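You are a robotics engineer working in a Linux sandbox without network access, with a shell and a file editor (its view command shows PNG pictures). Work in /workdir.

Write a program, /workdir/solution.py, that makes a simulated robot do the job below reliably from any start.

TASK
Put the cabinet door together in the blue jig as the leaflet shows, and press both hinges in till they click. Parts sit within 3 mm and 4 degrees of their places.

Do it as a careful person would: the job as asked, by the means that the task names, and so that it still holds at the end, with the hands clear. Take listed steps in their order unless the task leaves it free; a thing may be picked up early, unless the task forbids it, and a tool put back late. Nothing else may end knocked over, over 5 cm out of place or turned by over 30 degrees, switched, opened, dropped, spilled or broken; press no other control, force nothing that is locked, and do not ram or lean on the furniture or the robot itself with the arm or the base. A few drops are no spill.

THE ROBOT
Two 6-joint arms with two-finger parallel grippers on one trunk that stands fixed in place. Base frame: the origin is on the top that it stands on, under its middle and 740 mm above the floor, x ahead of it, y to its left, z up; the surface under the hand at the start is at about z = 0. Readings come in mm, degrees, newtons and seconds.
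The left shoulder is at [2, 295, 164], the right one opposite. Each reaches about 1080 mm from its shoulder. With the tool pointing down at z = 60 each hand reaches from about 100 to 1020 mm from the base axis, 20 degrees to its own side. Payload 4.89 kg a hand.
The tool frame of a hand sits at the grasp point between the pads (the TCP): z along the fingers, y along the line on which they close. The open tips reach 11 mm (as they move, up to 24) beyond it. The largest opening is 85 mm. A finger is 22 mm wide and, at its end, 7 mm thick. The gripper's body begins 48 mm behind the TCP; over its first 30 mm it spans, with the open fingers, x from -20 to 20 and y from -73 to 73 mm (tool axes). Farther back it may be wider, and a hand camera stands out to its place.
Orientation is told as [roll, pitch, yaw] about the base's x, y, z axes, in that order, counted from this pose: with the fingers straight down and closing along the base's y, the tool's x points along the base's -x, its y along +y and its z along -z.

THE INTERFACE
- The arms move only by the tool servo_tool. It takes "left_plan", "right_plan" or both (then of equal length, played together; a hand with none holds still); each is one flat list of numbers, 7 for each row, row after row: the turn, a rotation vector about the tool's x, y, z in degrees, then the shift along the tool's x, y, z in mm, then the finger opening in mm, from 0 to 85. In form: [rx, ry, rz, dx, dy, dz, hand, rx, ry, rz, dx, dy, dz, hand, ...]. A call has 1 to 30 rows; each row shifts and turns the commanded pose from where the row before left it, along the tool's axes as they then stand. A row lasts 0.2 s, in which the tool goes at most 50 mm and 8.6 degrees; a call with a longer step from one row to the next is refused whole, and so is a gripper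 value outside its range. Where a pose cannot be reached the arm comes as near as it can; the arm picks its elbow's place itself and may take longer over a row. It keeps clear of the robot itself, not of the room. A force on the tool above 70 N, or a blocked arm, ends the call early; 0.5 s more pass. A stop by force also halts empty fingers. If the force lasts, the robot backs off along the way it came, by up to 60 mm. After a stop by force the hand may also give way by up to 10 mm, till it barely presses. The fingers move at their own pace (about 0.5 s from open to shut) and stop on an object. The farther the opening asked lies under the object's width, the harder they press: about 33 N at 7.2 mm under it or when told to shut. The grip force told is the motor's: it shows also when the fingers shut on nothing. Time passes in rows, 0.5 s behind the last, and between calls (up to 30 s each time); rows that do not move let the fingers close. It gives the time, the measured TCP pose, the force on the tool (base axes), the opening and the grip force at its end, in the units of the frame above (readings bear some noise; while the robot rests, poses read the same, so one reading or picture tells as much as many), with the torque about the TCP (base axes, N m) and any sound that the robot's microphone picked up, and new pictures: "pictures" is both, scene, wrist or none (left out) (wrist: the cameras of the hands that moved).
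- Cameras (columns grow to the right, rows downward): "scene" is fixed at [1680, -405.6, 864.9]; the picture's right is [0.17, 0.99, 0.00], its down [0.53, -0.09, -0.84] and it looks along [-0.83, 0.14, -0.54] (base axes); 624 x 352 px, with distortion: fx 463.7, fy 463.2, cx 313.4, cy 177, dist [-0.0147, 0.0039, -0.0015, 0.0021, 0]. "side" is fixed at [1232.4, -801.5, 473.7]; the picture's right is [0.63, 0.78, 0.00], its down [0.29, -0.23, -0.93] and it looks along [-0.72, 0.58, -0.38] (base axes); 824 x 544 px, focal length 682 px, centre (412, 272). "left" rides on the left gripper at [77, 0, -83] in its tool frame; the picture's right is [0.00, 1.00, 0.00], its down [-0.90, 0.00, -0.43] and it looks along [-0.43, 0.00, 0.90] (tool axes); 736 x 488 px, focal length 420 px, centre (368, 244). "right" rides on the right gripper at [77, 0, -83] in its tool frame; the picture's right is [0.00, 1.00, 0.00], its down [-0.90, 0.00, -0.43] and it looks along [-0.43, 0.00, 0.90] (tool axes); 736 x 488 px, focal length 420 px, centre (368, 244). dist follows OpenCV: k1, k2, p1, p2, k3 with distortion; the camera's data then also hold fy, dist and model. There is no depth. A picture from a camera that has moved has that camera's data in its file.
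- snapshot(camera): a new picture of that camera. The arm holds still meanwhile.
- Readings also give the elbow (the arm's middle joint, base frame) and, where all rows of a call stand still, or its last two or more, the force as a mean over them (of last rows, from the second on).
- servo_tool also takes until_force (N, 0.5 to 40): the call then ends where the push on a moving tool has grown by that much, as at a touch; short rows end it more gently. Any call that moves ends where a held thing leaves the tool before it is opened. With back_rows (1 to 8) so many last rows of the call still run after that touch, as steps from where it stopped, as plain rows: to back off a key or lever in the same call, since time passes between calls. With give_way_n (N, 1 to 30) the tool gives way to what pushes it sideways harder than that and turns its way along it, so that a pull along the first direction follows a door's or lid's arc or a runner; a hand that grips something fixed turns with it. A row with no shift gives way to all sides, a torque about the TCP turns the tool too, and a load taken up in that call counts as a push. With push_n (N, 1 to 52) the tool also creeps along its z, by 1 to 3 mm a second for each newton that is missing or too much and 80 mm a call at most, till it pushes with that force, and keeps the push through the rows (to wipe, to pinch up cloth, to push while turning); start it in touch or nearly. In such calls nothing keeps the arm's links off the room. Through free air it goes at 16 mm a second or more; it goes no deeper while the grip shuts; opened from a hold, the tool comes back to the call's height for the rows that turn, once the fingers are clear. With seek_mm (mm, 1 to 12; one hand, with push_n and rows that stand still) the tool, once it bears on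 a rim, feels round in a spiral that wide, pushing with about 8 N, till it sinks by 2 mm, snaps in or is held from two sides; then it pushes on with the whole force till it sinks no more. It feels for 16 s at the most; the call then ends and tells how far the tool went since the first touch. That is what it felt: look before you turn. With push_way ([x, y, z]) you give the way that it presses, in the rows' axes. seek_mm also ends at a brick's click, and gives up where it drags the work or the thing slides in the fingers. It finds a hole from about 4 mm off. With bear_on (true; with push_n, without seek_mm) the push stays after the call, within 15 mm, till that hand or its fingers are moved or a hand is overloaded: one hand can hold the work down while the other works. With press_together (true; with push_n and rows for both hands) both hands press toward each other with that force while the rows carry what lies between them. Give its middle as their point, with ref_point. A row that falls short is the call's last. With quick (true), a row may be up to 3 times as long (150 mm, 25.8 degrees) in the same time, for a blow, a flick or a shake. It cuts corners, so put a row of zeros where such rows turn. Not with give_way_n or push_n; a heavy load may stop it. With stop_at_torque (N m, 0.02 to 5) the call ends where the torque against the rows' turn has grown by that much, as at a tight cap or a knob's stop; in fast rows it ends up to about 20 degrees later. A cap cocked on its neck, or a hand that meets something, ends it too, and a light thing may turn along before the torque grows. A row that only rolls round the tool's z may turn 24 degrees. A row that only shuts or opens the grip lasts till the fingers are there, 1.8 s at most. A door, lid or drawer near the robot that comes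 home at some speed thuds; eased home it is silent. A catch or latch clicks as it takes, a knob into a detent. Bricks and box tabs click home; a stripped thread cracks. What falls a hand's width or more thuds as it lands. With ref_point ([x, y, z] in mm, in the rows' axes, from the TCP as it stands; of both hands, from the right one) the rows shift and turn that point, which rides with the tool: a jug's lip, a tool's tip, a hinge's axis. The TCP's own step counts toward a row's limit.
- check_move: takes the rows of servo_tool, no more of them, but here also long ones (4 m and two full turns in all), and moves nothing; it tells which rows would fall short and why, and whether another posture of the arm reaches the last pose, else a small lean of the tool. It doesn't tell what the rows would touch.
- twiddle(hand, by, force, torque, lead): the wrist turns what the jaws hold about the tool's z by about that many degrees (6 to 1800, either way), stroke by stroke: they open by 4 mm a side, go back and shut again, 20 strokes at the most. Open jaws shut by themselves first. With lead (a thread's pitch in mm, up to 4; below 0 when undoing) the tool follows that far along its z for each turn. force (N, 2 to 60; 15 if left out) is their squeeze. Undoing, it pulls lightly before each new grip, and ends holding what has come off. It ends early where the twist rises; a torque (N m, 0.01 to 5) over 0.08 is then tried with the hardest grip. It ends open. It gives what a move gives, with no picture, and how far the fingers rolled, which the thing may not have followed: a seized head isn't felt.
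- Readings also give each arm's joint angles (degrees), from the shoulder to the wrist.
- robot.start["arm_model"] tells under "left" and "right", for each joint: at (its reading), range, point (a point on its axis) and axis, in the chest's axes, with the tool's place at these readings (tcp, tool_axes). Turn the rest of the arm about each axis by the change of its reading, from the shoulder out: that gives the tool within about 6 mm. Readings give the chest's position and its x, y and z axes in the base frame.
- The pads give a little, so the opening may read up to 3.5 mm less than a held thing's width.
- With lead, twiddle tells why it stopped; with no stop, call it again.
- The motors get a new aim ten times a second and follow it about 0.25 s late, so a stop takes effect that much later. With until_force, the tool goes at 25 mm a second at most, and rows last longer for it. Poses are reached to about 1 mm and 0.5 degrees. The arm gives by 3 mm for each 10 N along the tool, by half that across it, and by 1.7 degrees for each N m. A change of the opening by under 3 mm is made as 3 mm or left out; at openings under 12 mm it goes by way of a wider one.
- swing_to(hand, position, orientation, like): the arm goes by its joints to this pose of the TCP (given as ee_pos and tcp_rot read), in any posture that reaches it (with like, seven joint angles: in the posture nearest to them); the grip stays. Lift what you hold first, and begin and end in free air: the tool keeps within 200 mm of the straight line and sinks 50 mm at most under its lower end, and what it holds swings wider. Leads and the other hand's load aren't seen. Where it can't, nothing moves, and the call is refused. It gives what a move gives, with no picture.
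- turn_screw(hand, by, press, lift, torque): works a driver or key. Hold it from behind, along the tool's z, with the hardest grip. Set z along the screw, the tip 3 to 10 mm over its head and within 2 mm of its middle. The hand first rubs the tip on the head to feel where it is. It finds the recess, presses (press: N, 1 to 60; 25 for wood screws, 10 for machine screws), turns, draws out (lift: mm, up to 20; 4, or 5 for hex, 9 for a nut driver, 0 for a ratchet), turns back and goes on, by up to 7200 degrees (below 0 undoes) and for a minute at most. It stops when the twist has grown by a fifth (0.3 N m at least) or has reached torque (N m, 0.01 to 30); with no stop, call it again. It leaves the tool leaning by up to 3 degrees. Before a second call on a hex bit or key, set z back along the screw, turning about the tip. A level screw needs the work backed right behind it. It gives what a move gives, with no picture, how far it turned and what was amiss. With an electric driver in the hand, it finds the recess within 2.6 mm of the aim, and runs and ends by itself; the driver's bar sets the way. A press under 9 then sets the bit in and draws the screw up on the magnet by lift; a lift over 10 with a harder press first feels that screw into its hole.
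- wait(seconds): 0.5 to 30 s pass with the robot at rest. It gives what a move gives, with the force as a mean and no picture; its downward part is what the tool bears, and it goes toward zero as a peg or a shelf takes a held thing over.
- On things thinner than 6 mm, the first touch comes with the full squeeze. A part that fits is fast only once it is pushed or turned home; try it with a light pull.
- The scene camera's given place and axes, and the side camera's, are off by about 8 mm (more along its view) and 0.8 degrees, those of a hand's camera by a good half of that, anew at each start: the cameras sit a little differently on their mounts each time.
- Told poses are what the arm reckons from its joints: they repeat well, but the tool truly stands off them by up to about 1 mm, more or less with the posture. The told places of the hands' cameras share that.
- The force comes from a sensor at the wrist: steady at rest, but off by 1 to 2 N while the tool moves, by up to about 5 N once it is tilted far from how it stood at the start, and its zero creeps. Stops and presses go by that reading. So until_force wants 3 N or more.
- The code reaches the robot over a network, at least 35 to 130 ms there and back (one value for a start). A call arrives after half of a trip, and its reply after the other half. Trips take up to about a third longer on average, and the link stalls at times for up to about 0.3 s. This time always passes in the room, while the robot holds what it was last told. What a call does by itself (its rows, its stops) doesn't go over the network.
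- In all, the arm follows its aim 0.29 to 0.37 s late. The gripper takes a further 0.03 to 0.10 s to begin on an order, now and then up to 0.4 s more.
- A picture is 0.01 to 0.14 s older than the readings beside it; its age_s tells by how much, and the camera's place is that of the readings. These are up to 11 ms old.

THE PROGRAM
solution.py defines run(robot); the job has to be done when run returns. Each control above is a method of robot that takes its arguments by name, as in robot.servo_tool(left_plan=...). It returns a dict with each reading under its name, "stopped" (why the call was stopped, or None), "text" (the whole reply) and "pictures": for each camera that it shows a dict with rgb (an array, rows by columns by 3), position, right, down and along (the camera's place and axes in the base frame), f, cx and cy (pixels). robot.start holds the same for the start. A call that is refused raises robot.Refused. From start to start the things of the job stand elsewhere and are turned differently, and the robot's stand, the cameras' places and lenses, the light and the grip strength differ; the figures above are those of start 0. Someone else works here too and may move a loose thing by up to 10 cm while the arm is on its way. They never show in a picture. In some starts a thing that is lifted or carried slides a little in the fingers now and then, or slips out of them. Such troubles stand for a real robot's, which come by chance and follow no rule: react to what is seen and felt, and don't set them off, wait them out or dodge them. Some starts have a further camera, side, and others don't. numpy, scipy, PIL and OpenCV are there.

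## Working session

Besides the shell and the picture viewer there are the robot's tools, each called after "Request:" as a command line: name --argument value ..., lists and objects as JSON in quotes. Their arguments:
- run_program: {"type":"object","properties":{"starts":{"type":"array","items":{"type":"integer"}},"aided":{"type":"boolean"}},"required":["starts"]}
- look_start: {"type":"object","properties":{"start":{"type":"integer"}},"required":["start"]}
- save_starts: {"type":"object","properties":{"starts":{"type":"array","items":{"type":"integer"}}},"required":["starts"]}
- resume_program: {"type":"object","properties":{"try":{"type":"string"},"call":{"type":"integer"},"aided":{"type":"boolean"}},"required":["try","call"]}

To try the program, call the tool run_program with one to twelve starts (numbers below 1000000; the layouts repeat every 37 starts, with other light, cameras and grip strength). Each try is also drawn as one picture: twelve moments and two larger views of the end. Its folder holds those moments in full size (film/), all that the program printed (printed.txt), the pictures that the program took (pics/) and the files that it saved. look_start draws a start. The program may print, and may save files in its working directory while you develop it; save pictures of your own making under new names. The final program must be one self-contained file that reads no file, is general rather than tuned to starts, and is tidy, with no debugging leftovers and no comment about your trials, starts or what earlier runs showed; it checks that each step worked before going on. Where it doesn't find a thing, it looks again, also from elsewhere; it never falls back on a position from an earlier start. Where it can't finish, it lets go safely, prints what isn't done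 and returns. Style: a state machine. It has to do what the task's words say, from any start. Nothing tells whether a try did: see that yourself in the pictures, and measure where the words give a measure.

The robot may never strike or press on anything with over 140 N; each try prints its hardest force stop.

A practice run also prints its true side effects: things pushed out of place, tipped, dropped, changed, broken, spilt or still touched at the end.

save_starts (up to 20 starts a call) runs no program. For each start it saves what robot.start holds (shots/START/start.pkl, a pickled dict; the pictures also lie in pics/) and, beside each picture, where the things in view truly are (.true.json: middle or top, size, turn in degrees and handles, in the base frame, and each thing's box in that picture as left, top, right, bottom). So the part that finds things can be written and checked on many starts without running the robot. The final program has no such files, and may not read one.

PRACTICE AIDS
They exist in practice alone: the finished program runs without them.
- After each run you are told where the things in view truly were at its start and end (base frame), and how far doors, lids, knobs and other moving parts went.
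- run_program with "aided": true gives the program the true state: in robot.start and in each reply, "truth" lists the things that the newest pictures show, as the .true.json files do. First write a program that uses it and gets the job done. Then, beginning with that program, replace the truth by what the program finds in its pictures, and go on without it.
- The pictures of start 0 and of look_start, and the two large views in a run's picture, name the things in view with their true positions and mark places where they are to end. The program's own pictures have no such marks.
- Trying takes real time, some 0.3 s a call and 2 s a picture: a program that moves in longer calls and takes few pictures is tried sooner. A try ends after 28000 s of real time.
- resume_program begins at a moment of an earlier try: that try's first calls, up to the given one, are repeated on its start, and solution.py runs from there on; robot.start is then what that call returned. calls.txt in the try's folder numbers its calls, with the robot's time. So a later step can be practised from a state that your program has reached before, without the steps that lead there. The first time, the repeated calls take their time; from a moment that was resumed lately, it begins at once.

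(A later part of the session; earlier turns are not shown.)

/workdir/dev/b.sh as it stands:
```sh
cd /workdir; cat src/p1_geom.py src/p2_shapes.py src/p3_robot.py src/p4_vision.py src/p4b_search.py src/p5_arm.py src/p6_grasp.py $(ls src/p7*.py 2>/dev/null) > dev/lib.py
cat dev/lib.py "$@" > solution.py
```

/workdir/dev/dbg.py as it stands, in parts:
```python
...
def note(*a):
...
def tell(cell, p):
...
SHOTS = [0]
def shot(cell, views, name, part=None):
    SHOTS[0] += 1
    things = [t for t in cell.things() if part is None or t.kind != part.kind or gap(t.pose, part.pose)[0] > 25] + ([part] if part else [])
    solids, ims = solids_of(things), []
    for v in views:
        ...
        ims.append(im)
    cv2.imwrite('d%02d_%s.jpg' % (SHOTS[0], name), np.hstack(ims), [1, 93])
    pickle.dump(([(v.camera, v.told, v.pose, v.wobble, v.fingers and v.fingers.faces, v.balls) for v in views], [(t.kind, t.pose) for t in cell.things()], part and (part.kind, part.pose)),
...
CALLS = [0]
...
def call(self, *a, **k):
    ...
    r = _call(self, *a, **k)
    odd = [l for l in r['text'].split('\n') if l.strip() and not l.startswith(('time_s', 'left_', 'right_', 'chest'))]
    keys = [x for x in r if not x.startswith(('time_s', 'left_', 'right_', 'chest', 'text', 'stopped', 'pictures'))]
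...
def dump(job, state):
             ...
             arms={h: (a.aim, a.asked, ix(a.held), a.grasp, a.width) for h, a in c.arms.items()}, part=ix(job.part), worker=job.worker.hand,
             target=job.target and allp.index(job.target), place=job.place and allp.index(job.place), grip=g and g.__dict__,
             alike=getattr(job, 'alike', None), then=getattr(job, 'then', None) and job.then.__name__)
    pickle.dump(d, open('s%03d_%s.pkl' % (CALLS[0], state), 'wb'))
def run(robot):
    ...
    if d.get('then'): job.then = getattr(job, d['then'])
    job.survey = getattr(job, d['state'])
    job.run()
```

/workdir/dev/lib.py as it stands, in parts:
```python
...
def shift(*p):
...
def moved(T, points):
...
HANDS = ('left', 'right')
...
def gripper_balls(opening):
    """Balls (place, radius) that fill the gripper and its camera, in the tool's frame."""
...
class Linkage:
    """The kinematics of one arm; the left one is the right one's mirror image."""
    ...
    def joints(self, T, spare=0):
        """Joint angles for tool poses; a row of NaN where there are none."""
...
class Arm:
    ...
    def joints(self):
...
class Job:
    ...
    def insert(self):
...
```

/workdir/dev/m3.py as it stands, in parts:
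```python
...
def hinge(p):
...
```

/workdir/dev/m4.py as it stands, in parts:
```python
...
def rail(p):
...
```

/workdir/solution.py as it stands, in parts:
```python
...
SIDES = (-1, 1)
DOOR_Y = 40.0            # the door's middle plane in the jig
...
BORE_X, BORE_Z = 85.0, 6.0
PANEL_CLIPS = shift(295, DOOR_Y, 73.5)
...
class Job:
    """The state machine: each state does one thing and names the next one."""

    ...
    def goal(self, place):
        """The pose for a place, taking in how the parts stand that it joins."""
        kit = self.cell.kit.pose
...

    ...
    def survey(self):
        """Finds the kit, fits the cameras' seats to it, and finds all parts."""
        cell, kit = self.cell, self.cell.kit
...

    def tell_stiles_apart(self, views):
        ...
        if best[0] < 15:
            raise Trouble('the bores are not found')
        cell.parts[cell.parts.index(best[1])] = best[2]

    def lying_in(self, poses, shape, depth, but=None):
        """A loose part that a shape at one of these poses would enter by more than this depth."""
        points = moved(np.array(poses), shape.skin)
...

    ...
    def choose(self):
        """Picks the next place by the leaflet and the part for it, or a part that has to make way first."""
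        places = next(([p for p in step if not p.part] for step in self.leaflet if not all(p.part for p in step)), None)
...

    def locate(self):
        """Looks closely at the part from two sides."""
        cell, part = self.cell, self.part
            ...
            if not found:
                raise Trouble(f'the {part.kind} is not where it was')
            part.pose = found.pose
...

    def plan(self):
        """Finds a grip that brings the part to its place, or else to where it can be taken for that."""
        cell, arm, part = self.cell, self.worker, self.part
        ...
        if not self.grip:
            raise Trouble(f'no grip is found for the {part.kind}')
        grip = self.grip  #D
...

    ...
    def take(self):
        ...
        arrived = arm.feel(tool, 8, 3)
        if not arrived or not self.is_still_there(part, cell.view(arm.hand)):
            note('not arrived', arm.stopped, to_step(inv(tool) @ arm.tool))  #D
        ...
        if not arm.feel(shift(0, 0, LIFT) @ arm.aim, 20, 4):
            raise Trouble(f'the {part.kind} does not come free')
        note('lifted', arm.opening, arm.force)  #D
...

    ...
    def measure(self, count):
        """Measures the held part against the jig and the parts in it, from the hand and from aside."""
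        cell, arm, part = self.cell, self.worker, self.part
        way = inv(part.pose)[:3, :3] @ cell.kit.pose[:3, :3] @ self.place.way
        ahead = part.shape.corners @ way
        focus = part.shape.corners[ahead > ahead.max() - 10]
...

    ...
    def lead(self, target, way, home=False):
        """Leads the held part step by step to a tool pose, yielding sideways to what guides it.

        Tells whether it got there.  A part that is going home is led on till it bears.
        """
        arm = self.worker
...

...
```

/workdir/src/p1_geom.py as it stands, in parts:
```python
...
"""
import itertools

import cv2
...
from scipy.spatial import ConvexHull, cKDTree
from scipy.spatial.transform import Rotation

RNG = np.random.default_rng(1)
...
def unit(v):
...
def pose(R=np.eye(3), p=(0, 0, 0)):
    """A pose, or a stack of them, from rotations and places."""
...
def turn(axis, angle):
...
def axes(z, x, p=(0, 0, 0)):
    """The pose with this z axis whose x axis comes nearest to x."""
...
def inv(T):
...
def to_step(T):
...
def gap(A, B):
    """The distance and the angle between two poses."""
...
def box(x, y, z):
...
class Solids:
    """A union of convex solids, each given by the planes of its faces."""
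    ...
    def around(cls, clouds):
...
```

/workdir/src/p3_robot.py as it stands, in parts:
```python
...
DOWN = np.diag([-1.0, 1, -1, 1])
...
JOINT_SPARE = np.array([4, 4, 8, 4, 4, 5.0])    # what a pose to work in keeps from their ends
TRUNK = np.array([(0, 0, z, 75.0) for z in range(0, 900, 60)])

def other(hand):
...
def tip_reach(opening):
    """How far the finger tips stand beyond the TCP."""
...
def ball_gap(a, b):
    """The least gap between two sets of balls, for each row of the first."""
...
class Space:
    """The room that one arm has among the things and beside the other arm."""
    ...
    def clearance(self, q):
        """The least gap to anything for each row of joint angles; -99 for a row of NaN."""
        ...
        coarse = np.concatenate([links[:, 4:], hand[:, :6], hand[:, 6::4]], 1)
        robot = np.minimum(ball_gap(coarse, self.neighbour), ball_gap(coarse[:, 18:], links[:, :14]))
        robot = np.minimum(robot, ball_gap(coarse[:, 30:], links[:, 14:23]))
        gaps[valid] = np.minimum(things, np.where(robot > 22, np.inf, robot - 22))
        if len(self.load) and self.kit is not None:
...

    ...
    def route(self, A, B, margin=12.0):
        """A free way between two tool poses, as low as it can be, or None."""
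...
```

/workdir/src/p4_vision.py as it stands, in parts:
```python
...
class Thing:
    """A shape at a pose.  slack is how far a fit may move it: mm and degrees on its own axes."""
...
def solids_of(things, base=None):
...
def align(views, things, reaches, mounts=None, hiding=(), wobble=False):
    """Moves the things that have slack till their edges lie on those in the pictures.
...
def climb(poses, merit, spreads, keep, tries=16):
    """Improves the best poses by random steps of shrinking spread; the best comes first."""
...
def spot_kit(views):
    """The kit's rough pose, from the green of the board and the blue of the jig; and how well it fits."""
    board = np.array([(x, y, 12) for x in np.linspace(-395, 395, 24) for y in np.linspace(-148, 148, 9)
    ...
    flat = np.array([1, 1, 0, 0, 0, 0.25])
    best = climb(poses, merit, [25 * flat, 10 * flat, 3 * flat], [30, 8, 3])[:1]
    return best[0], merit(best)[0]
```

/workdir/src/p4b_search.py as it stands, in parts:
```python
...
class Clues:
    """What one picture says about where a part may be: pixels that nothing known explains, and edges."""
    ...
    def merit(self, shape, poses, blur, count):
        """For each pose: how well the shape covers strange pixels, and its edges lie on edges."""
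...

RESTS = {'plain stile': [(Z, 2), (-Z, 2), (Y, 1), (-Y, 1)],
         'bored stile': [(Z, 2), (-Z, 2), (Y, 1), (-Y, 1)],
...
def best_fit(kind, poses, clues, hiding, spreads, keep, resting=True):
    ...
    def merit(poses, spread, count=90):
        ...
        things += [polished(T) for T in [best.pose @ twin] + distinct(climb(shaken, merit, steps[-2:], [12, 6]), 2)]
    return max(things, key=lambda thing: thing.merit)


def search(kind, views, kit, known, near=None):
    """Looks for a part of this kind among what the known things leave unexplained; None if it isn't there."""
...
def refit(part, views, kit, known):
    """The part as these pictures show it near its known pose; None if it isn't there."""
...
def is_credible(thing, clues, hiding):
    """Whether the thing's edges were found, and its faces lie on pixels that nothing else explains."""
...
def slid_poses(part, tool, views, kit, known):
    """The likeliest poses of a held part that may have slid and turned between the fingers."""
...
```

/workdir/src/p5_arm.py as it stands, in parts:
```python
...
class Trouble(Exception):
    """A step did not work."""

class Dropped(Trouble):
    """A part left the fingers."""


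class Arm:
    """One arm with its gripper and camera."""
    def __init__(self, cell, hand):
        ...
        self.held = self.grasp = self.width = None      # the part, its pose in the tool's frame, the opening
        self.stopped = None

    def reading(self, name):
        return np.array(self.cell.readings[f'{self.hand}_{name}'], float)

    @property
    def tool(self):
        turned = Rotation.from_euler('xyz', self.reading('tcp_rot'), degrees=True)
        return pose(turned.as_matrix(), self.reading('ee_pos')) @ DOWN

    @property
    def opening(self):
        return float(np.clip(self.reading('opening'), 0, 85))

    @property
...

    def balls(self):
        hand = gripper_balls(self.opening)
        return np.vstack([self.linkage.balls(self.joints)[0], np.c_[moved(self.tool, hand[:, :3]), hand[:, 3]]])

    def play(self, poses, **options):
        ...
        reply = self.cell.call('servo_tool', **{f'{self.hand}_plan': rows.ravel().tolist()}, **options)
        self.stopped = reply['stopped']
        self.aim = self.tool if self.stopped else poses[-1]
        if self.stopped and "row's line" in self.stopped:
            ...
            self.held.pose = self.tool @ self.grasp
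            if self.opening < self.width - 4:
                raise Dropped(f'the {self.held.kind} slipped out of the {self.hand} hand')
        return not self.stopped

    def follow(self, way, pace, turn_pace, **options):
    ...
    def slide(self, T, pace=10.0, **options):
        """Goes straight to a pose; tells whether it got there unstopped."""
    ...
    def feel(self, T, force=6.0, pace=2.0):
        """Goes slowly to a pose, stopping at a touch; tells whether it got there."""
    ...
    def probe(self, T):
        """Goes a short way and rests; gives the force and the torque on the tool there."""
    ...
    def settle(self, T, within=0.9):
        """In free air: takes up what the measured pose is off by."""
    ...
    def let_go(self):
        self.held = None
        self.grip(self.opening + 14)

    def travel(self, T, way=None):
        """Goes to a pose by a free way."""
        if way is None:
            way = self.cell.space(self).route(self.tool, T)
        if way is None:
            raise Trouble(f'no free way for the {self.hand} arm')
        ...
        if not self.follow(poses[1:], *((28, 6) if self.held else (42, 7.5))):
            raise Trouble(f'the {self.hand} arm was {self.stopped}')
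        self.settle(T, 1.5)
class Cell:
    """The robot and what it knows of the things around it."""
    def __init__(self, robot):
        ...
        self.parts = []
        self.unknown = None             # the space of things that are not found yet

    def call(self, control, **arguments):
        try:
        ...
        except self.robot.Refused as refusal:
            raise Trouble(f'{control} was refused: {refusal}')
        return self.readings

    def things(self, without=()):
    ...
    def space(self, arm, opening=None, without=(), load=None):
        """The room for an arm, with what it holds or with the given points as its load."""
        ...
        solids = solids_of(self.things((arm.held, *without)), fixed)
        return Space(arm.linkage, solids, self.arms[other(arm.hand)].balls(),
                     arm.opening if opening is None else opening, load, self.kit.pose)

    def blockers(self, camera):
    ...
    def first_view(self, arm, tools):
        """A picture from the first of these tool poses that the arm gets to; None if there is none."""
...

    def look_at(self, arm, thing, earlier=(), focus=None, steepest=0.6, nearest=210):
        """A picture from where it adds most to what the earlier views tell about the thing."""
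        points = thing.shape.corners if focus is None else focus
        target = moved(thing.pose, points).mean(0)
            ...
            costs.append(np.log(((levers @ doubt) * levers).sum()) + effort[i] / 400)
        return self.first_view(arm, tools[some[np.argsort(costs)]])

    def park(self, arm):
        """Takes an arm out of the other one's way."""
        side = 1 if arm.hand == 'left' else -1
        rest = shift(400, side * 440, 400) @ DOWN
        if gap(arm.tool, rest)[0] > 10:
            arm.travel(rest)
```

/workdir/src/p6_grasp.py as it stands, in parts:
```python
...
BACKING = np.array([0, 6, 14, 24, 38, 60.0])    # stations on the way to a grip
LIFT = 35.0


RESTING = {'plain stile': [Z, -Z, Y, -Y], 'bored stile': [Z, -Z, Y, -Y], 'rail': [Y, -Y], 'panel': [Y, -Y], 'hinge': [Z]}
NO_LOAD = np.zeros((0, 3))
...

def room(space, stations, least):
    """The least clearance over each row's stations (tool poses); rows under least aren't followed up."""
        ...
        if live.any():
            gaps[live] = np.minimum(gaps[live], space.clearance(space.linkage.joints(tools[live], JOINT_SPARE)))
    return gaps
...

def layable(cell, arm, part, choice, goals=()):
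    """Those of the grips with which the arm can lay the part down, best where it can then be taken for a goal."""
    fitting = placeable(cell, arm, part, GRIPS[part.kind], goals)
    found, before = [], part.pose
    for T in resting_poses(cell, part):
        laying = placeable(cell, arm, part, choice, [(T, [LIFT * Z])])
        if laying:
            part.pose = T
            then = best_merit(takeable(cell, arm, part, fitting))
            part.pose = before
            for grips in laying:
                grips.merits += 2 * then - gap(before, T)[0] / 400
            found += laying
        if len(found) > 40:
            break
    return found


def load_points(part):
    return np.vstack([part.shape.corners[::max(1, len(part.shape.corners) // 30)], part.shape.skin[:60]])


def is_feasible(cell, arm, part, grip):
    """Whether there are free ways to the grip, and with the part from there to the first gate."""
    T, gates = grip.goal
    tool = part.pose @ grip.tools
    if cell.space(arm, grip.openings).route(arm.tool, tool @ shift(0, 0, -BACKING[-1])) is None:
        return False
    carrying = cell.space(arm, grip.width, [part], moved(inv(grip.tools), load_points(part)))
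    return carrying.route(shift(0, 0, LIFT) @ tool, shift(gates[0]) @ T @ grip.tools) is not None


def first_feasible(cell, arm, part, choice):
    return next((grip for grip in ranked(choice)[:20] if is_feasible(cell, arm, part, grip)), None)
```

```bash
cd /workdir; sed -i "s/('time_s', 'left_', 'right_', 'chest'/('time_s', 'left_', 'right_', 'left joints allow', 'right joints allow', 'chest'/g" dev/dbg.py; grep -v '^   # [0-9]* \["[a-z]* joints allow[^"]*"\] {"[^"]*": \[[^]]*\]}$' runs/019_start1/printed.txt | cut -c1-330 | head -50
```

```text
STATE insert 873.40 373
lead [ -0.24 -10.38   0.06  -0.32   0.11  -0.05] [-0.21  0.35  0.3 ] [-0.07  0.   -0.02] 
lead [-0.31 -6.63 -0.24 -0.32  0.11 -0.05] [-0.14 -0.42  0.5 ] [-0.07  0.   -0.02] 
lead [-0.45 -4.09  0.26 -0.32  0.11 -0.05] [-0.57 -0.71  0.6 ] [-0.06 -0.01 -0.07] 
lead [ 0.12 -1.87  0.01 -0.42  0.11 -0.05] [-1.27 -1.7   0.8 ] [-0.11 -0.02 -0.1 ] 
   # 383 ['right hand out of reach, approached as far as the arm can: row 10 (row 10: the arm would meet the other arm; short by 5.0 mm and 0.0 degrees)', "right joints allow a turn about the tool's z of: [180.0, -170.0]"] {'right hand out of reach, approached as far as the arm can': 'row 10 (row 10: the arm would meet the other
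None [-0.22  0.55  0.66 -0.16  0.06  0.13] [  3.2   4.  102.9  85.8  67.9  44.2]
push [0.35 0.07 0.1 ] [-0.01  0.04 -0.01] 23.00 0.1
push [0.28 0.42 0.2 ] [-0.01  0.04 -0.01] 22.20 5.0
push [0.35 0.49 0.1 ] [-0.    0.04 -0.03] 21.80 12.6
   # 395 ["right joints allow a turn about the tool's z of: [130.0, -220.0]", 'heard: snap'] {"right joints allow a turn about the tool's z of": [130.0, -220.0], 'heard': 'snap'}
push [-0.07  0.92  0.1 ] [-0.11 -0.11 -0.07] 21.10 25.2
push [ 0.21  0.35 -0.1 ] [-0.05  0.02 -0.04] 21.10 26.3
time_s: 937.5
left_ee_pos: [400.3, 440.1, 400.8]
left_tcp_rot: [0.1, -0.1, 0.0]
left_ft_force: [0.8, -0.6, 2.2]
left_mean force: [0.63, -0.5, 2.1]
left_ft_torque: [0.11, 0.1, -0.01]
left_opening: 85.0
left_gripper_force: 0.1
left_joint angles: [-26.4, -23.4, 0.0, 100.4, 77.1, 90.1, -26.5]
left_elbow: [-88.0, 338.1, 554.0]
right_ee_pos: [463.7, -171.9, 229.1]
right_tcp_rot: [-0.1, 30.2, -45.4]
right_ft_force: [-0.2, -0.1, -1.7]
right_mean force: [-0.34, -0.01, -1.53]
right_ft_torque: [0.09, 0.0, -0.04]
right_opening: 21.1
right_gripper_force: 26.3
right_joint angles: [3.2, 4.0, 0.0, 102.9, 85.7, 67.9, 44.5]
right_elbow: [89.1, -410.9, 587.9]
right joints allow a turn about the tool's z of: [130.0, -220.0]
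chest position: [0.1, 0.0, 163.9]
chest axes: [[1.0, 0.0, 0.0], [0.0, 1.0, 0.0], [0.0, 0.0, 1.0]]
None [ 0.3   0.44 -0.05  0.03 -0.04 -0.14] [ 35.8  -1.7 115.6 119.1 119.5  79.3]
push [-0.14  0.    0.1 ] [-0.   -0.01 -0.  ] 23.80 0.1
push [0.07 0.21 0.  ] [-0.    0.   -0.01] 21.10 1.4
push [0.   0.28 0.  ] [-0.01  0.01  0.  ] 21.10 10.0
push [-0.07  0.21  0.2 ] [-0.02 -0.01  0.  ] 21.10 25.0
push [0.14 0.28 0.1 ] [-0.04  0.02  0.  ] 21.10 24.9
time_s: 975.9
left_ee_pos: [400.3, 440.1, 400.8]
left_tcp_rot: [0.1, -0.1, 0.0]
left_ft_force: [0.7, -0.4, 2.1]
left_mean force: [0.67, -0.44, 2.0]
left_ft_torque: [0.08, 0.09, -0.01]
left_opening: 85.0
left_gripper_force: 0.1
left_joint angles: [-26.4, -23.4, 0.0, 100.4, 77.1, 90.1, -26.5]
```

```bash
cd /workdir; cat dev/data.py dev/fake.py; python - <<'E'
import sys,pickle;sys.path.insert(0,'dev')
from lib import *
np.set_printoptions(precision=1,suppress=True)
d=pickle.load(open('runs/014_start1/s373_insert.pkl','rb'))
st=pickle.load(open('shots/1/start.pkl','rb'))
L={h:Linkage(h,st) for h in HANDS}
def balls(h,T,o):
    g=gripper_balls(o);return np.vstack([L[h].balls(L[h].joints(T))[0],np.c_[moved(T,g[:,:3]),g[:,3]]])
bl=balls('left',d['arms']['left'][0],85)
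T=d['arms']['right'][0]; R=d['kit'][:3,:3]
for fw,back in ((0,0),(14,0),(14,30),(14,45),(14,50)):
    br=balls('right',shift(R@Y*fw)@T@shift(0,0,-back),30)
    g=np.linalg.norm(br[:,None,:3]-bl[None,:,:3],axis=2)-br[:,None,3]-bl[None,:,3]
    print(fw,back,g.min(),np.unravel_index(g.argmin(),g.shape))
E
```

```text
import sys,glob,json,pickle,time,os;sys.path.insert(0,'/workdir');sys.path.insert(0,'/workdir/dev')
import numpy as np,cv2
np.set_printoptions(precision=2,suppress=True,linewidth=170)
import lib as S
from lib import *
from lay import things
from mont import mont
STARTS=[0,1,2,4,5,8,13,16,19,23,25,26]
def pic(f):
    j=json.load(open(f[:-4]+'.json'));j['rgb']=cv2.imread(f)[...,::-1];return j
def survey(s):
    d=sorted(glob.glob(f'/workdir/runs/00[78]_start{s}'))[0]
    kit,rec=pickle.load(open(d+'/survey.pkl','rb'))
    fs=[f for f in sorted(glob.glob(d+'/pics/*.png')) if '/000_' not in f]
    fingers=Solids.around(gripper_clouds(85)).at(inv(CAMERA))
    return kit,[View(pic(f),c,np.eye(4),fingers,b) for f,(c,t,b) in zip(fs,rec)]
def truth(s):
    os.chdir('/workdir');T=things(s)
    b=[t for t in T if t['name']=='door panel'][0]
    K=shift(b['centre'][0],b['centre'][1],0)@turn(Z,135)@shift(-295,-40,0)
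    return K,T
def draw(view,things,scale=1,col=None,solids=None):
    im=cv2.resize(view.image[...,::-1].clip(0,255).astype(np.uint8),None,fx=scale,fy=scale,interpolation=cv2.INTER_CUBIC)
    solids=solids or solids_of(things)
    for i,t in enumerate(things):
        P=moved(t.pose,t.shape.edges);P=P[view.shows(P,solids)]
        c=(255,255,0) if t.kind=='kit' else [(0,0,255),(255,0,255),(0,255,255),(0,140,255)][i%4]
        for u in view.pixels(P): cv2.circle(im,tuple(((u+.5)*scale-.5).round().astype(int)),0 if scale<2 else 1,c,-1)
    return im
def calibrated(s):
    K0,V=survey(s);K,P,mounts,vp=pickle.load(open('/workdir/dev/cal.pkl','rb'))[s]
    for v,(p,w) in zip(V,vp):
        v.pose,v.wobble=p,w;v.fingers=Solids.around(gripper_clouds(85)).at(inv(CAMERA@mounts[v.camera]))
    return V,Thing('kit',K),[Thing('bored stile',P[0]),Thing('panel',P[1])],mounts
def load_shot(f):
    """views, things, part of a dumped shot"""
    d=os.path.dirname(f);V,T,P=pickle.load(open(f,'rb'));js={g:json.load(open(g[:-4]+'.json')) for g in sorted(glob.glob(d+'/pics/*.png'))}
    out=[]
    for c,told,p,w,fi,b in V:
        m=[g for g,j in js.items() if g.endswith(c+'.png') and np.linalg.norm(np.array(j['position'])-told[:3,3])<.12]
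        v=View(pic(m[0]),c,np.eye(4),fi and Solids(fi),b);v.pose,v.wobble=p,w;v.files=m;out.append(v)
    return out,[Thing(*t) for t in T],P and Thing(*P)
import builtins
def note(*a):
    print(*[('%.2f' % x if isinstance(x, (float, np.floating)) else x) for x in a], flush=True)
S.note=note;S.shot=lambda *a:0;S.tell=lambda *a:0
from fake import Fake
def job_from(s,things):
    """a job on the kinematic fake with these things known"""
    j=Job(Fake(s,S));c=j.cell;c.kit.pose=things[0].pose;c.parts=list(things[1:]);c.park(j.watcher)
    for pl in j.places:
        for p in c.parts:
            if p.kind==pl.kind and np.linalg.norm((inv(c.kit.pose)@p.pose)[:3,3]-pl.pose[:3,3])<6: pl.part=p
    return j
import sys,pickle,time;sys.path.insert(0,'/workdir')
import numpy as np
np.set_printoptions(precision=2,suppress=True,linewidth=170)
from lay import things
def truthT(t,S):
    return S.shift(t['centre'])@S.turn(S.Z,t['yaw'])
class Fake:
    """kinematic stand-in for the robot: no pictures"""
    class Refused(Exception):pass
    def __init__(s,n,S):
        s.S=S;s.start=pickle.load(open(f'/workdir/shots/{n}/start.pkl','rb'));s.r=dict(s.start);s.L={h:S.Linkage(h,s.start) for h in S.HANDS}
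        s.T={h:S.pose(S.Rotation.from_euler('xyz',s.r[h+'_tcp_rot'],degrees=True).as_matrix(),s.r[h+'_ee_pos'])@S.DOWN for h in S.HANDS}
    def servo_tool(s,**kw):
        S=s.S;s.r=dict(s.r)
        for h in S.HANDS:
            if h+'_plan' in kw:
                rows=np.reshape(kw[h+'_plan'],(-1,7));assert len(rows)<=30
                for r in rows:
                    assert np.linalg.norm(r[:3])<8.6 and np.linalg.norm(r[3:6])<50,r
                    s.T[h]=s.T[h]@S.from_step(np.r_[r[3:6],r[:3]])
                s.r['time_s']+=len(rows)*.2+.6;s.r[h+'_opening']=rows[-1,6]
                s.r[h+'_ee_pos']=s.T[h][:3,3];s.r[h+'_tcp_rot']=S.Rotation.from_matrix((s.T[h]@S.DOWN)[:3,:3]).as_euler('xyz',degrees=True)
                s.r[h+'_joint angles']=np.insert(s.L[h].joints(s.T[h])[0],2,0)
        return s.r
    def snapshot(s,camera):
        p=dict(s.start['pictures'][camera])
        if camera in s.T:
            C=s.T[camera]@s.S.CAMERA;p.update(position=C[:3,3],right=C[:3,0],down=C[:3,1],along=C[:3,2])
        return {'pictures':{camera:p}}
0 0 24.156575971778476 (np.int64(118), np.int64(41))
14 0 16.979251218943123 (np.int64(119), np.int64(41))
14 30 19.170992358780182 (np.int64(11), np.int64(38))
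14 45 3.1563555754201076 (np.int64(11), np.int64(120))
14 50 -5.979752369030422 (np.int64(11), np.int64(120))
```

```bash
cd /workdir; grep -hE "^(released|seated|measured|still|STATE (survey|choose))" runs/01[0-4]_start1/printed.txt | cut -c1-140 | head -90; cat lay.py | head -30
```

```text
STATE survey 0.00
STATE choose 43.10
still 0.87 216.00 1.00 [ 0.    0.43  1.19 -0.25 -0.09  0.06]
still 0.93 143.33 1.00 [-0.    0.57  0.95  0.01  0.07 -0.01]
measured [ 1.86  0.55  0.64 -0.49 -0.35 -0.  ] sup 0.96 318.85 [array([ 0.39, -0.73,  0.04,  0.06,  0.05,  0.03]), array([-0.15,  0.05, -0.1
measured [ 0.23  0.32  0.13  0.23  0.05 -0.  ] sup 0.96 448.23 [array([ 0.61, -0.15, -0.1 ,  0.01,  0.06,  0.04]), array([ 0.05,  0.06, -0.1
measured [-0.05 -0.27  0.23  0.2  -0.02 -0.01] sup 0.96 726.17 [array([ 0.44, -0.55, -0.01,  0.03,  0.05,  0.02]), array([-0.18,  0.12, -0.2
measured [-0.01 -0.22  1.47 -0.09 -0.61 -0.02] sup 0.90 407.67 [array([-0.04, -0.05,  0.01,  0.01,  0.  ,  0.01]), array([ 0.05,  0.06, -0.1
seated [-0.13 -0.4  -0.34 -0.12 -0.2  -0.1 ]
released [-0.03 -0.28 -0.01 -0.28 -0.02 -0.02] 0.90
STATE choose 188.90
still 0.87 310.54 1.00 [-0.    0.28 -0.46  0.41  0.04 -0.19]
still 0.81 236.27 1.00 [ 0.18  0.3  -0.27  0.16  0.03  0.1 ]
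measured [ 1.08 -0.77 -0.84  0.3  -0.13  0.4 ] sup 0.82 518.16 [array([ 0.2 , -0.22, -0.15,  0.02,  0.03,  0.01]), array([-0.18, -0.42,  0.1
measured [ 0.15 -0.07  0.04  0.12  0.01  0.13] sup 0.87 631.28 [array([ 0.07, -0.34,  0.16,  0.02,  0.01,  0.01]), array([-0.12, -0.2 , -0.0
measured [ 0.17 -0.04 -0.05 -0.26 -0.09 -0.13] sup 0.85 381.63 [array([-0.11, -0.24,  0.1 ,  0.02, -0.01,  0.01]), array([-0.15, -0.36,  0.1
seated [ 0.4  -0.17  0.21  0.15 -0.11  0.18]
released [ 0.28  0.04  0.4   0.21 -0.1   0.22] 0.83
STATE choose 290.40
STATE survey 0.00
STATE choose 31.30
STATE survey 0.00
STATE choose 40.60
still 0.99 218.67 1.00 [ 0.   -0.04  1.06 -0.28 -0.09  0.05]
still 0.91 158.33 1.00 [0.   0.2  0.66 0.06 0.03 0.01]
measured [-0.21  1.02 -0.14 -0.41 -0.06 -0.1 ] sup 0.94 397.68 [array([ 0.61,  0.01, -0.25, -0.  ,  0.09,  0.06]), array([ 0.23,  0.09, -0.1
measured [ 0.52  0.18 -0.32  0.04 -0.03  0.  ] sup 0.96 455.41 [array([ 0.58, -0.24,  0.02,  0.01,  0.05,  0.03]), array([ 0.25,  0.08, -0.1
STATE survey 0.00
STATE choose 45.80
still 0.99 214.67 1.00 [-0.   -0.12  1.16 -0.35 -0.04  0.03]
still 0.95 163.00 1.00 [-0.    0.24  0.93  0.3   0.08  0.01]
measured [-0.82  1.01  1.08  0.29  0.02 -0.04] sup 0.93 404.74 [array([ 0.74,  0.2 , -0.08, -0.01,  0.09,  0.06]), array([ 0.01,  0.06, -0.1
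measured [ 0.16  0.19 -0.21  0.   -0.03  0.01] sup 0.94 425.79 [array([ 0.56,  0.03, -0.08, -0.01,  0.07,  0.03]), array([ 0.21,  0.08, -0.1
measured [-0.04 -0.13 -0.02 -0.1  -0.01 -0.04] sup 0.91 729.79 [array([ 0.66, -0.41,  0.08,  0.03,  0.06,  0.02]), array([ 0.13,  0.17, -0.0
measured [-0.04  0.15 -0.65 -0.13 -0.01  0.02] sup 0.84 392.08 [array([-0.19,  0.44, -0.09, -0.02, -0.03,  0.02]), array([ 0.  ,  0.07, -0.1
seated [-0.29  0.03 -0.13 -0.03 -0.24  0.01]
released [-0.33 -0.21 -0.09 -0.21  0.02  0.04] 0.90
STATE choose 188.10
still 0.80 310.44 1.00 [ 0.18  0.67 -0.37  0.5  -0.16 -0.01]
still 0.76 236.16 1.00 [ 0.3   0.85 -0.3   0.31 -0.15  0.15]
measured [ 0.65 -0.39 -1.    0.41 -0.09  0.47] sup 0.84 543.44 [array([ 0.23, -0.4 , -0.06,  0.05,  0.03,  0.  ]), array([-0.4 , -0.38,  0.2
measured [ 0.33 -0.01  0.09 -0.02  0.    0.05] sup 0.90 643.96 [array([ 0.46, -0.15, -0.05,  0.02,  0.04,  0.01]), array([ 0.53, -0.12,  0.0
measured [-0.09 -0.06 -0.42  0.13 -0.03  0.03] sup 0.85 467.91 [array([ 0.11, -0.3 ,  0.3 ,  0.02,  0.02, -0.01]), array([-0.17, -0.62,  0.1
seated [-0.06  0.05  0.4   0.27 -0.1  -0.03]
released [-0.15  0.27  0.54  0.32 -0.1  -0.04] 0.82
STATE choose 299.30
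still 0.78 280.64 1.00 [ 0.11  0.8  -0.06  0.16 -0.05  0.28]
still 0.74 271.84 1.00 [0.31 0.62 0.26 0.25 0.   0.42]
measured [ 0.82 -0.26  0.38  0.3   0.6   0.68] sup 0.74 606.04 [array([ 0.33, -0.37, -0.02,  0.04,  0.03,  0.01]), array([-0.12, -0.42,  0.1
measured [-0.13  0.29 -0.74 -0.03  0.02  0.12] sup 0.82 821.31 [array([ 0.62,  0.37, -0.12, -0.04,  0.05,  0.02]), array([-0.08,  0.01,  0.0
measured [-0.01  0.35  0.18  0.02  0.01 -0.01] sup 0.75 467.61 [array([ 0.51, -0.01, -0.3 , -0.02,  0.06,  0.04]), array([-0.07, -0.4 ,  0.1
seated [ 0.5   0.05  0.5  -0.19 -0.2  -0.04]
released [ 0.58 -0.33  0.49  0.06 -0.13 -0.06] 0.85
still 0.78 227.39 1.00 [-0.54  0.67  0.33 -0.31 -0.16 -0.02]
still 0.87 223.12 1.00 [-0.67  0.92  0.35 -0.2  -0.03 -0.05]
measured [-2.05 -0.11  0.68 -0.03  0.24  0.16] sup 0.88 545.85 [array([ 0.29,  0.41, -0.02, -0.04,  0.  ,  0.03]), array([-0.12, -0.08, -0.3
measured [ 0.05  0.07 -0.09  0.22  0.1   0.08] sup 0.83 753.08 [array([ 0.05, -0.09, -0.  ,  0.03, -0.  ,  0.01]), array([ 0.01,  0.51, -0.1
measured [-0.2  -0.07  0.19 -0.05  0.1  -0.03] sup 0.84 330.75 [array([-0.08, -0.05, -0.07,  0.01,  0.01, -0.  ]), array([-0.27, -0.05, -0.1
seated [ 0.21 -0.66  0.88  0.32 -0.23  0.29]
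released [ 0.28 -0.25  0.84  0.18 -0.16  0.28] 0.82
STATE choose 520.10
still 0.69 105.19 0.96 [ 0.01  0.04 -0.61  0.12 -0.17  0.1 ]
still 0.27 47.00 0.91 [-0.    0.04 -1.46 -0.1  -0.41  0.2 ]
measured [-1.7   0.67 -1.28 -0.64  4.47  0.24] sup 0.54 226.38 [array([ 0.4 ,  0.46, -0.12, -0.05,  0.03,  0.05]), array([-0.22,  0.09, -0.0
measured [ 0.35 -0.19 -0.36  0.3   0.   -0.03] sup 0.42 378.98 [array([ 0.34,  0.34, -0.32, -0.06,  0.05,  0.06]), array([ 0.17,  0.65,  0.2
measured [ 1.61 -0.22 -0.03  0.1  -1.19  0.25] sup 0.30 181.38 [array([ 0.29,  0.4 , -0.03, -0.02,  0.03,  0.01]), array([ 0.14,  0.08, -0.1
seated [-6.43 -2.99 72.82 -0.31  4.18 -0.51]
STATE choose 520.10 208
still 0.81 138.23 1.00 [ 0.01 -0.01 -0.1   0.29 -0.09  0.15]
still 0.93 95.00 1.00 [0.   0.28 0.05 0.17 0.04 0.11]
measured [-2.15 -0.04 -7.72 -0.12  7.74  0.12] sup 0.89 214
measured [-0.11  0.32  0.06 -0.04  0.    0.29] sup 0.89 351
measured [-0.01  0.01 -0.25  0.5   0.15 -0.19] sup 0.87 108
seated [-0.62  0.44  0.18  0.29  0.17 -0.  ]
released [-0.66  0.17 -0.01  0.14  0.09 -0.14] 0.88
STATE choose 669.00 278
still 1.00 96.00 1.00 [ 0.    0.51  0.73 -0.11 -0.05 -0.01]
still 1.00 52.00 1.00 [-0.    0.28  0.15 -0.05 -0.01 -0.02]
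measured [ 0.46  0.59  0.28 -0.61  0.01  0.12] sup 0.94 362
measured [ 0.12 -0.28 -0.59  0.31 -0.05 -0.04] sup 0.94 820
measured [0.28 0.31 0.66 0.04 0.01 0.21] sup 0.91 454
seated [-0.04  0.23  0.43 -0.03 -0.06  0.23]
released [ 0.09  0.2   0.53  0.08 -0.07  0.27] 0.93
STATE choose 788.40 335
still 0.80 293.77 0.96 [ 0.1  -0.13 -0.03 -0.16  0.25  0.03]
still 0.72 237.98 0.88 [ 0.32 -0.14  0.02 -0.25  0.27 -0.11]
measured [ 0.05 -0.42  0.15 -0.44  0.21 -0.07] sup 0.74 368
measured [-0.54  0.14 -0.27  0.29 -0.37  0.02] sup 0.75 605
measured [ 0.26  0.13  0.18 -0.04  0.23  0.11] sup 0.74 343
seated [-0.06 -1.82 -0.38  0.16 -0.   -0.21]
import json,glob,numpy as np,pickle,sys
def things(s):
    T={}
    for f in glob.glob(f'shots/{s}/pics/*.true.json'):
        for t in json.load(open(f))['things']:
            T[(t['name'],tuple(t['centre']))]=t
    return list(T.values())
if __name__=='__main__':
  for s in range(int(sys.argv[1]),int(sys.argv[2])):
    T=things(s); st=pickle.load(open(f'shots/{s}/start.pkl','rb'))
    b=([t for t in T if t['name']=='door kit board']+[dict(centre=[534,-187,17],yaw=135,size='??')])[0]
    j=([t for t in T if t['name']=='door jig']+[dict(centre=0,yaw=0)])[0]
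    print('---',s,list(st['pictures']),'board',b['centre'],b['yaw'],b['size'],'jig',j['centre'],j['yaw'],'L',st['left_ee_pos'],'R',st['right_ee_pos'], 'scene',st['pictures']['scene']['position'])
    a=np.radians(b['yaw']);R=np.array([[np.cos(a),np.sin(a)],[-np.sin(a),np.cos(a)]])
    for t in sorted(T,key=lambda t:t['name']):
        if t is b: continue
        p=R@(np.array(t['centre'][:2])-b['centre'][:2])
        print('   %-15s %7.0f %7.0f z %4.0f yaw %5.0f tilt %3.0f'%(t['name'],*p,t['centre'][2],(t['yaw']-b['yaw']+180)%360-180,t['tilt']),t['size'],t['foot_top_z'],{k:v for k,v in t.items() if k not in('name','centre','size','yaw','tilt','foot_top_z','box')} or '')
```

```bash
cd /workdir; cp -r src /tmp/src_bak; python - <<'E'
def sub(f,a,b):
    s=open(f).read(); assert s.count(a)==1,(f,a,s.count(a)); open(f,'w').write(s.replace(a,b))
sub('src/p1_geom.py','import itertools\n','import contextlib\nimport itertools\n')
sub('src/p1_geom.py','from scipy.spatial.transform','from scipy.spatial.distance import cdist\nfrom scipy.spatial.transform')
sub('src/p3_robot.py','''        robot = np.minimum(ball_gap(coarse, self.neighbour), ball_gap(coarse[:, 18:], links[:, :14]))
        robot = np.minimum(robot, ball_gap(coarse[:, 30:], links[:, 14:23]))
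''','''        apart = np.array([(cdist(balls[:, :3], self.neighbour[:, :3]) - self.neighbour[:, 3]).min(1)
                          for balls in coarse.swapaxes(0, 1)]).T
        robot = np.min([(apart - coarse[..., 3]).min(1), ball_gap(coarse[:, 18:], links[:, :14]),
                        ball_gap(coarse[:, 30:], links[:, 14:23])], 0)
''')
sub('src/p3_robot.py','''TRUNK = np.array(''','''PARKED = {'left': shift(400, 440, 400) @ DOWN, 'right': shift(400, -440, 400) @ DOWN}
TRUNK = np.array(''')
f='src/p5_arm.py'
sub(f,'''class Dropped(Trouble):
    """A part left the fingers."""


''','')
sub(f,'''        self.stopped = None

''','''        self.stopped, self.claims = None, ()

''')
sub(f,'''    def balls(self):
        hand = gripper_balls(self.opening)
        return np.vstack([self.linkage.balls(self.joints)[0], np.c_[moved(self.tool, hand[:, :3]), hand[:, 3]]])
''','''    def balls(self, T=None):
        """Balls that fill the arm as it stands, or with its tool at this pose."""
        q, T = (self.joints, self.tool) if T is None else (self.linkage.joints(T), T)
        hand = gripper_balls(self.opening)
        links = np.zeros((0, 4)) if np.isnan(q).any() else self.linkage.balls(q)[0]
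        return np.vstack([links, np.c_[moved(T, hand[:, :3]), hand[:, 3]]])

    @contextlib.contextmanager
    def supposed(self, *tools):
        """Lets the other arm plan as if this one stood at these tool poses."""
        self.claims = tools
        try:
            yield
        finally:
            self.claims = ()
''')
sub(f,'''        self.stopped = reply['stopped']
''','''        self.stopped = reply['stopped'] or next((key for key in reply if 'out of reach' in key), None)
''')
sub(f,'''            if self.opening < self.width - 4:
                raise Dropped(f'the {self.held.kind} slipped out of the {self.hand} hand')
''','''            if self.opening < self.width - 4:
                lost, self.held = self.held, None
                raise Trouble(f'the {lost.kind} slipped in the {self.hand} hand')
''')
sub(f,'''        self.grip(self.opening + 14)

''','''        self.grip(self.opening + 14)
        self.withdraw()

    def withdraw(self):
        self.feel(self.aim @ shift(0, 0, -BACKING[-1]), 10, 5)

''')
sub(f,'''            raise Trouble(f'the {self.hand} arm was {self.stopped}')''','''            raise Trouble(f'the {self.hand} arm did not get through: {self.stopped}')''')
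sub(f,'''        self.unknown = None             # the space of things that are not found yet
''','''        self.unknown = None             # the space of things that are not found yet
        self.clicks = 0
''')
sub(f,'''            raise Trouble(f'{control} was refused: {refusal}')
''','''            raise Trouble(f'{control} was refused: {refusal}')
        self.clicks += any(sound in str(self.readings.get('heard')) for sound in ('snap', 'click'))
''')
sub(f,'''        return Space(arm.linkage, solids, self.arms[other(arm.hand)].balls(),
                     arm.opening if opening is None else opening, load, self.kit.pose)
''','''        mate = self.arms[other(arm.hand)]
        neighbour = np.vstack([mate.balls(T) for T in mate.claims or [None]])
        return Space(arm.linkage, solids, neighbour, arm.opening if opening is None else opening, load, self.kit.pose)
''')
sub(f,'''        side = 1 if arm.hand == 'left' else -1
        rest = shift(400, side * 440, 400) @ DOWN
        if gap(arm.tool, rest)[0] > 10:
            arm.travel(rest)
''','''        if gap(arm.tool, PARKED[arm.hand])[0] > 10:
            arm.travel(PARKED[arm.hand])
''')
sub(f,'''    def look_at(self, arm, thing, earlier=(), focus=None, steepest=0.6, nearest=210):
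        """A picture from where it adds most to what the earlier views tell about the thing."""
''','''    def look_at(self, arm, thing, count, focus=None, steepest=0.6, nearest=205):
        """Pictures of a thing, each from where it adds most to what the ones before tell about its pose."""
        views = []
        for _ in range(count):
            view = self.first_view(arm, self.viewpoints(arm, thing, views, focus, steepest, nearest))
            views += [view] if view else []
        return views

    def viewpoints(self, arm, thing, earlier, focus, steepest, nearest):
''')
sub(f,'''        return self.first_view(arm, tools[some[np.argsort(costs)]])
''','''        return tools[some[np.argsort(costs)]]
''')
sub('src/p4b_search.py','''    return max(things, key=lambda thing: thing.merit)


def search''','''    top = max(thing.merit for thing in things)
    return max((thing for thing in things if thing.merit >= 0.95 * top), key=lambda thing: thing.evidence)


def search''')
sub('src/p4_vision.py','''    @property
    def solids(self):
        return self.shape.solids.at(self.pose)
''','''    @property
    def solids(self):
        return self.shape.solids.at(self.pose)

    @property
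    def evidence(self):
        """Edges that were found speak for the pose, those that were missed against it."""
        return (self.support - 0.6) * self.seen
''')
f='src/p6_grasp.py'
s=open(f).read()
a=s.index('def layable'); b=s.index('def load_points')
s=s[:a]+'''def layable(cell, arm, part, choice, goals=()):
    """Those of the grips with which the arm can lay the part down where it can then be taken for a goal."""
    fitting = placeable(cell, arm, part, GRIPS[part.kind], goals) if goals else GRIPS[part.kind]
    found = []
    for T in resting_poses(cell, part)[:150]:
        laying = placeable(cell, arm, part, choice, [(T, [LIFT * Z])])
        with part.supposed(T):
            onward = laying and takeable(cell, arm, part, fitting)
        if onward:
            for grips in laying:
                grips.merits += 2 * best_merit(onward) - gap(part.pose, T)[0] / 400
            found += laying
        if len(found) > 25:
            break
    return found


def meetings(cell, giver, taker, part, choice, goals):
    """Pairs of grips, the best first: one to hold the part out in the air, one to take it over for a goal."""
    with giver.supposed(PARKED[giver.hand]):
        fitting = placeable(cell, taker, part, GRIPS[part.kind], goals)
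    holds = ranked(choice)
    if not holds or not fitting:
        return []
    count = 3000
    holds = [holds[i] for i in RNG.integers(0, min(len(holds), 150), count)]
    poses = (cell.kit.pose @ shift(RNG.uniform((60, -110, 170), (300, -40, 330), (count, 3)))
             @ turn(Z, RNG.uniform(0, 360, count)) @ turn(Y, RNG.normal(0, 8, count)) @ turn(X, RNG.uniform(0, 360, count)))
    tools = poses @ np.array([grip.tools for grip in holds])
    gaps = room(cell.space(giver, holds[0].width + 14, [part], NO_LOAD), backed(tools)[::5], 25)
    gaps = np.minimum(gaps, solids_of(cell.things([part])).distance(moved(poses, load_points(part))).min(1))
    pairs = []
    for i in np.flatnonzero((gaps > 25) & (tools[:, 2, 2] < -0.2))[:200]:
        with part.supposed(poses[i]), giver.supposed(tools[i]):
            taking = ranked(takeable(cell, taker, part, fitting))
        if taking:
            hold = holds[i]
            pairs.append((Grips(hold.axis, hold.width, hold.tools, hold.merits, hold.openings, (poses[i], [np.zeros(3)])),
                          taking[0]))
        if len(pairs) > 25:
            break
    return sorted(pairs, key=lambda pair: -pair[0].merits - pair[1].merits)


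def pliers(cell, arm, hinge, seat):
    """Tool poses that put one finger on a wing of the hinge and the other behind the stile."""
    tools = []
    for (slant, x, y), s, roll in itertools.product([(30, -13, 13), (25, -18, 10), (40, -11, 15)], SIDES, (0, 180)):
        along = -turn(Z, s * slant)[:3, 0]
        tools.append(seat @ axes(along, np.cross(Z, along), (x, s * y, -8)) @ shift(0, 0, -tip_reach(21)) @ turn(Z, roll))
    tools = np.array(tools)
    return tools[room(cell.space(arm, PLIERS_OPENING, [hinge]), backed(tools), 2) >= 2]


'''+s[b:]
s=s.replace("LIFT = 35.0\n\n\nRESTING","LIFT = 35.0\nPLIERS_OPENING = 35.0\nRESTING")
open(f,'w').write(s)
sub('src/p4_vision.py','''        return (self.support - 0.6) * self.seen
''','''        return (self.support - 0.6) * self.seen

    @contextlib.contextmanager
    def supposed(self, T):
        before, self.pose = self.pose, T
        try:
            yield
        finally:
            self.pose = before
''')
E
cat > src/p7_job.py <<'E'


# ---------------------------------------------------------------- the job

class Place:
    """Where a part belongs (kit frame), and how it gets there.

    It goes by the gates (offsets), and then along its way into a mouth that is so deep.
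    """

    def __init__(self, kind, T, gates, mouth, way=-Z):
        self.kind, self.pose, self.gates, self.mouth, self.way = kind, T, np.array(gates, float), mouth, way
        self.part, self.clicked = None, False
        self.short = 1.5 * (kind == 'hinge')        # a hinge stands proud till it is pressed


ALIKE = {kind: [np.eye(4)] + [turn(axis, 180) for axis in turns] for kind, turns in     # turns that change nothing
         {'plain stile': [Z], 'bored stile': [], 'rail': [X], 'panel': [X, Y, Z], 'hinge': []}.items()}
SETTLED = np.array([1.0] * 3 + [0.6] * 3)
# Views: the hand, its eye, what it looks at, and the picture's downward direction (kit frame).
OVERVIEW = [('left', (450, -30, 400), (370, -30, 0), X), ('left', (190, -230, 400), (200, -70, 30), -Y),
            ('left', (340, -130, 430), (340, -100, 0), -Y), ('left', (330, 60, 400), (320, 30, 0), -Y),
            ('right', (-40, -70, 470), (-40, -70, 0), -Y), ('right', (-270, -90, 420), (-320, -110, 0), -Y),
            ('right', (-330, -90, 400), (-370, -50, 0), -X), ('right', (60, -40, 470), (30, -20, 0), X - Y)]
DOOR_VIEWS = [('left', (170, -180, 330), (10, 40, 160), -Z), ('right', (-120, -150, 400), (-10, 40, 170), -Z)]


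class Job:
    """The state machine: each state does one thing and names the next one."""

    def __init__(self, robot):
        self.cell = Cell(robot)
        self.cell.parts = [Thing(kind) for kind in ('panel', 'plain stile', 'plain stile', 'rail', 'rail', 'hinge', 'hinge')]
        self.worker, self.watcher = self.cell.arms['right'], self.cell.arms['left']
        self.lower = Place('plain stile', shift(0, DOOR_Y, 52.5), [(0, -24, 128), (0, -3, 107), (0, -0.5, 33)], 28)
        self.rails = [Place('rail', shift(s * 121.6, DOOR_Y, 134) @ turn(Z, 90 - 90 * s),
                            [(-s * 30, -10, 40), (-s * 1.5, -0.3, 13)], 8.6) for s in SIDES]
        self.panel = Place('panel', shift(0, DOOR_Y, 133), [(0, -22, 150), (0, 0, 129)], 124)
        self.upper = Place('bored stile', shift(0, DOOR_Y, 215.5), [(0, -26, 36), (0, -0.5, 13)], 8.6)
        self.hinges = [Place('hinge', axes(-Y, Z, (s * BORE_X, DOOR_Y - 9.5, 215.5 + BORE_Z)),
                             [(0, -45, 0), (0, -15.5, 0)], 11.5, Y) for s in SIDES]
        self.leaflet = [[self.lower], self.rails, [self.panel], [self.upper], self.hinges]
        # To be taken anew, a rail can stand midway in the stile's groove, and the panel in its clips.
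        self.stands = [Place('rail', shift(0, DOOR_Y, 134) @ turn(Z, yaw), [(0, -10, 40), (0, 0, 13)], 8.6)
                       for yaw in (0, 180)] + [Place('panel', PANEL_CLIPS, [(0, 0, 50), (0, 0, 27)], 22)]
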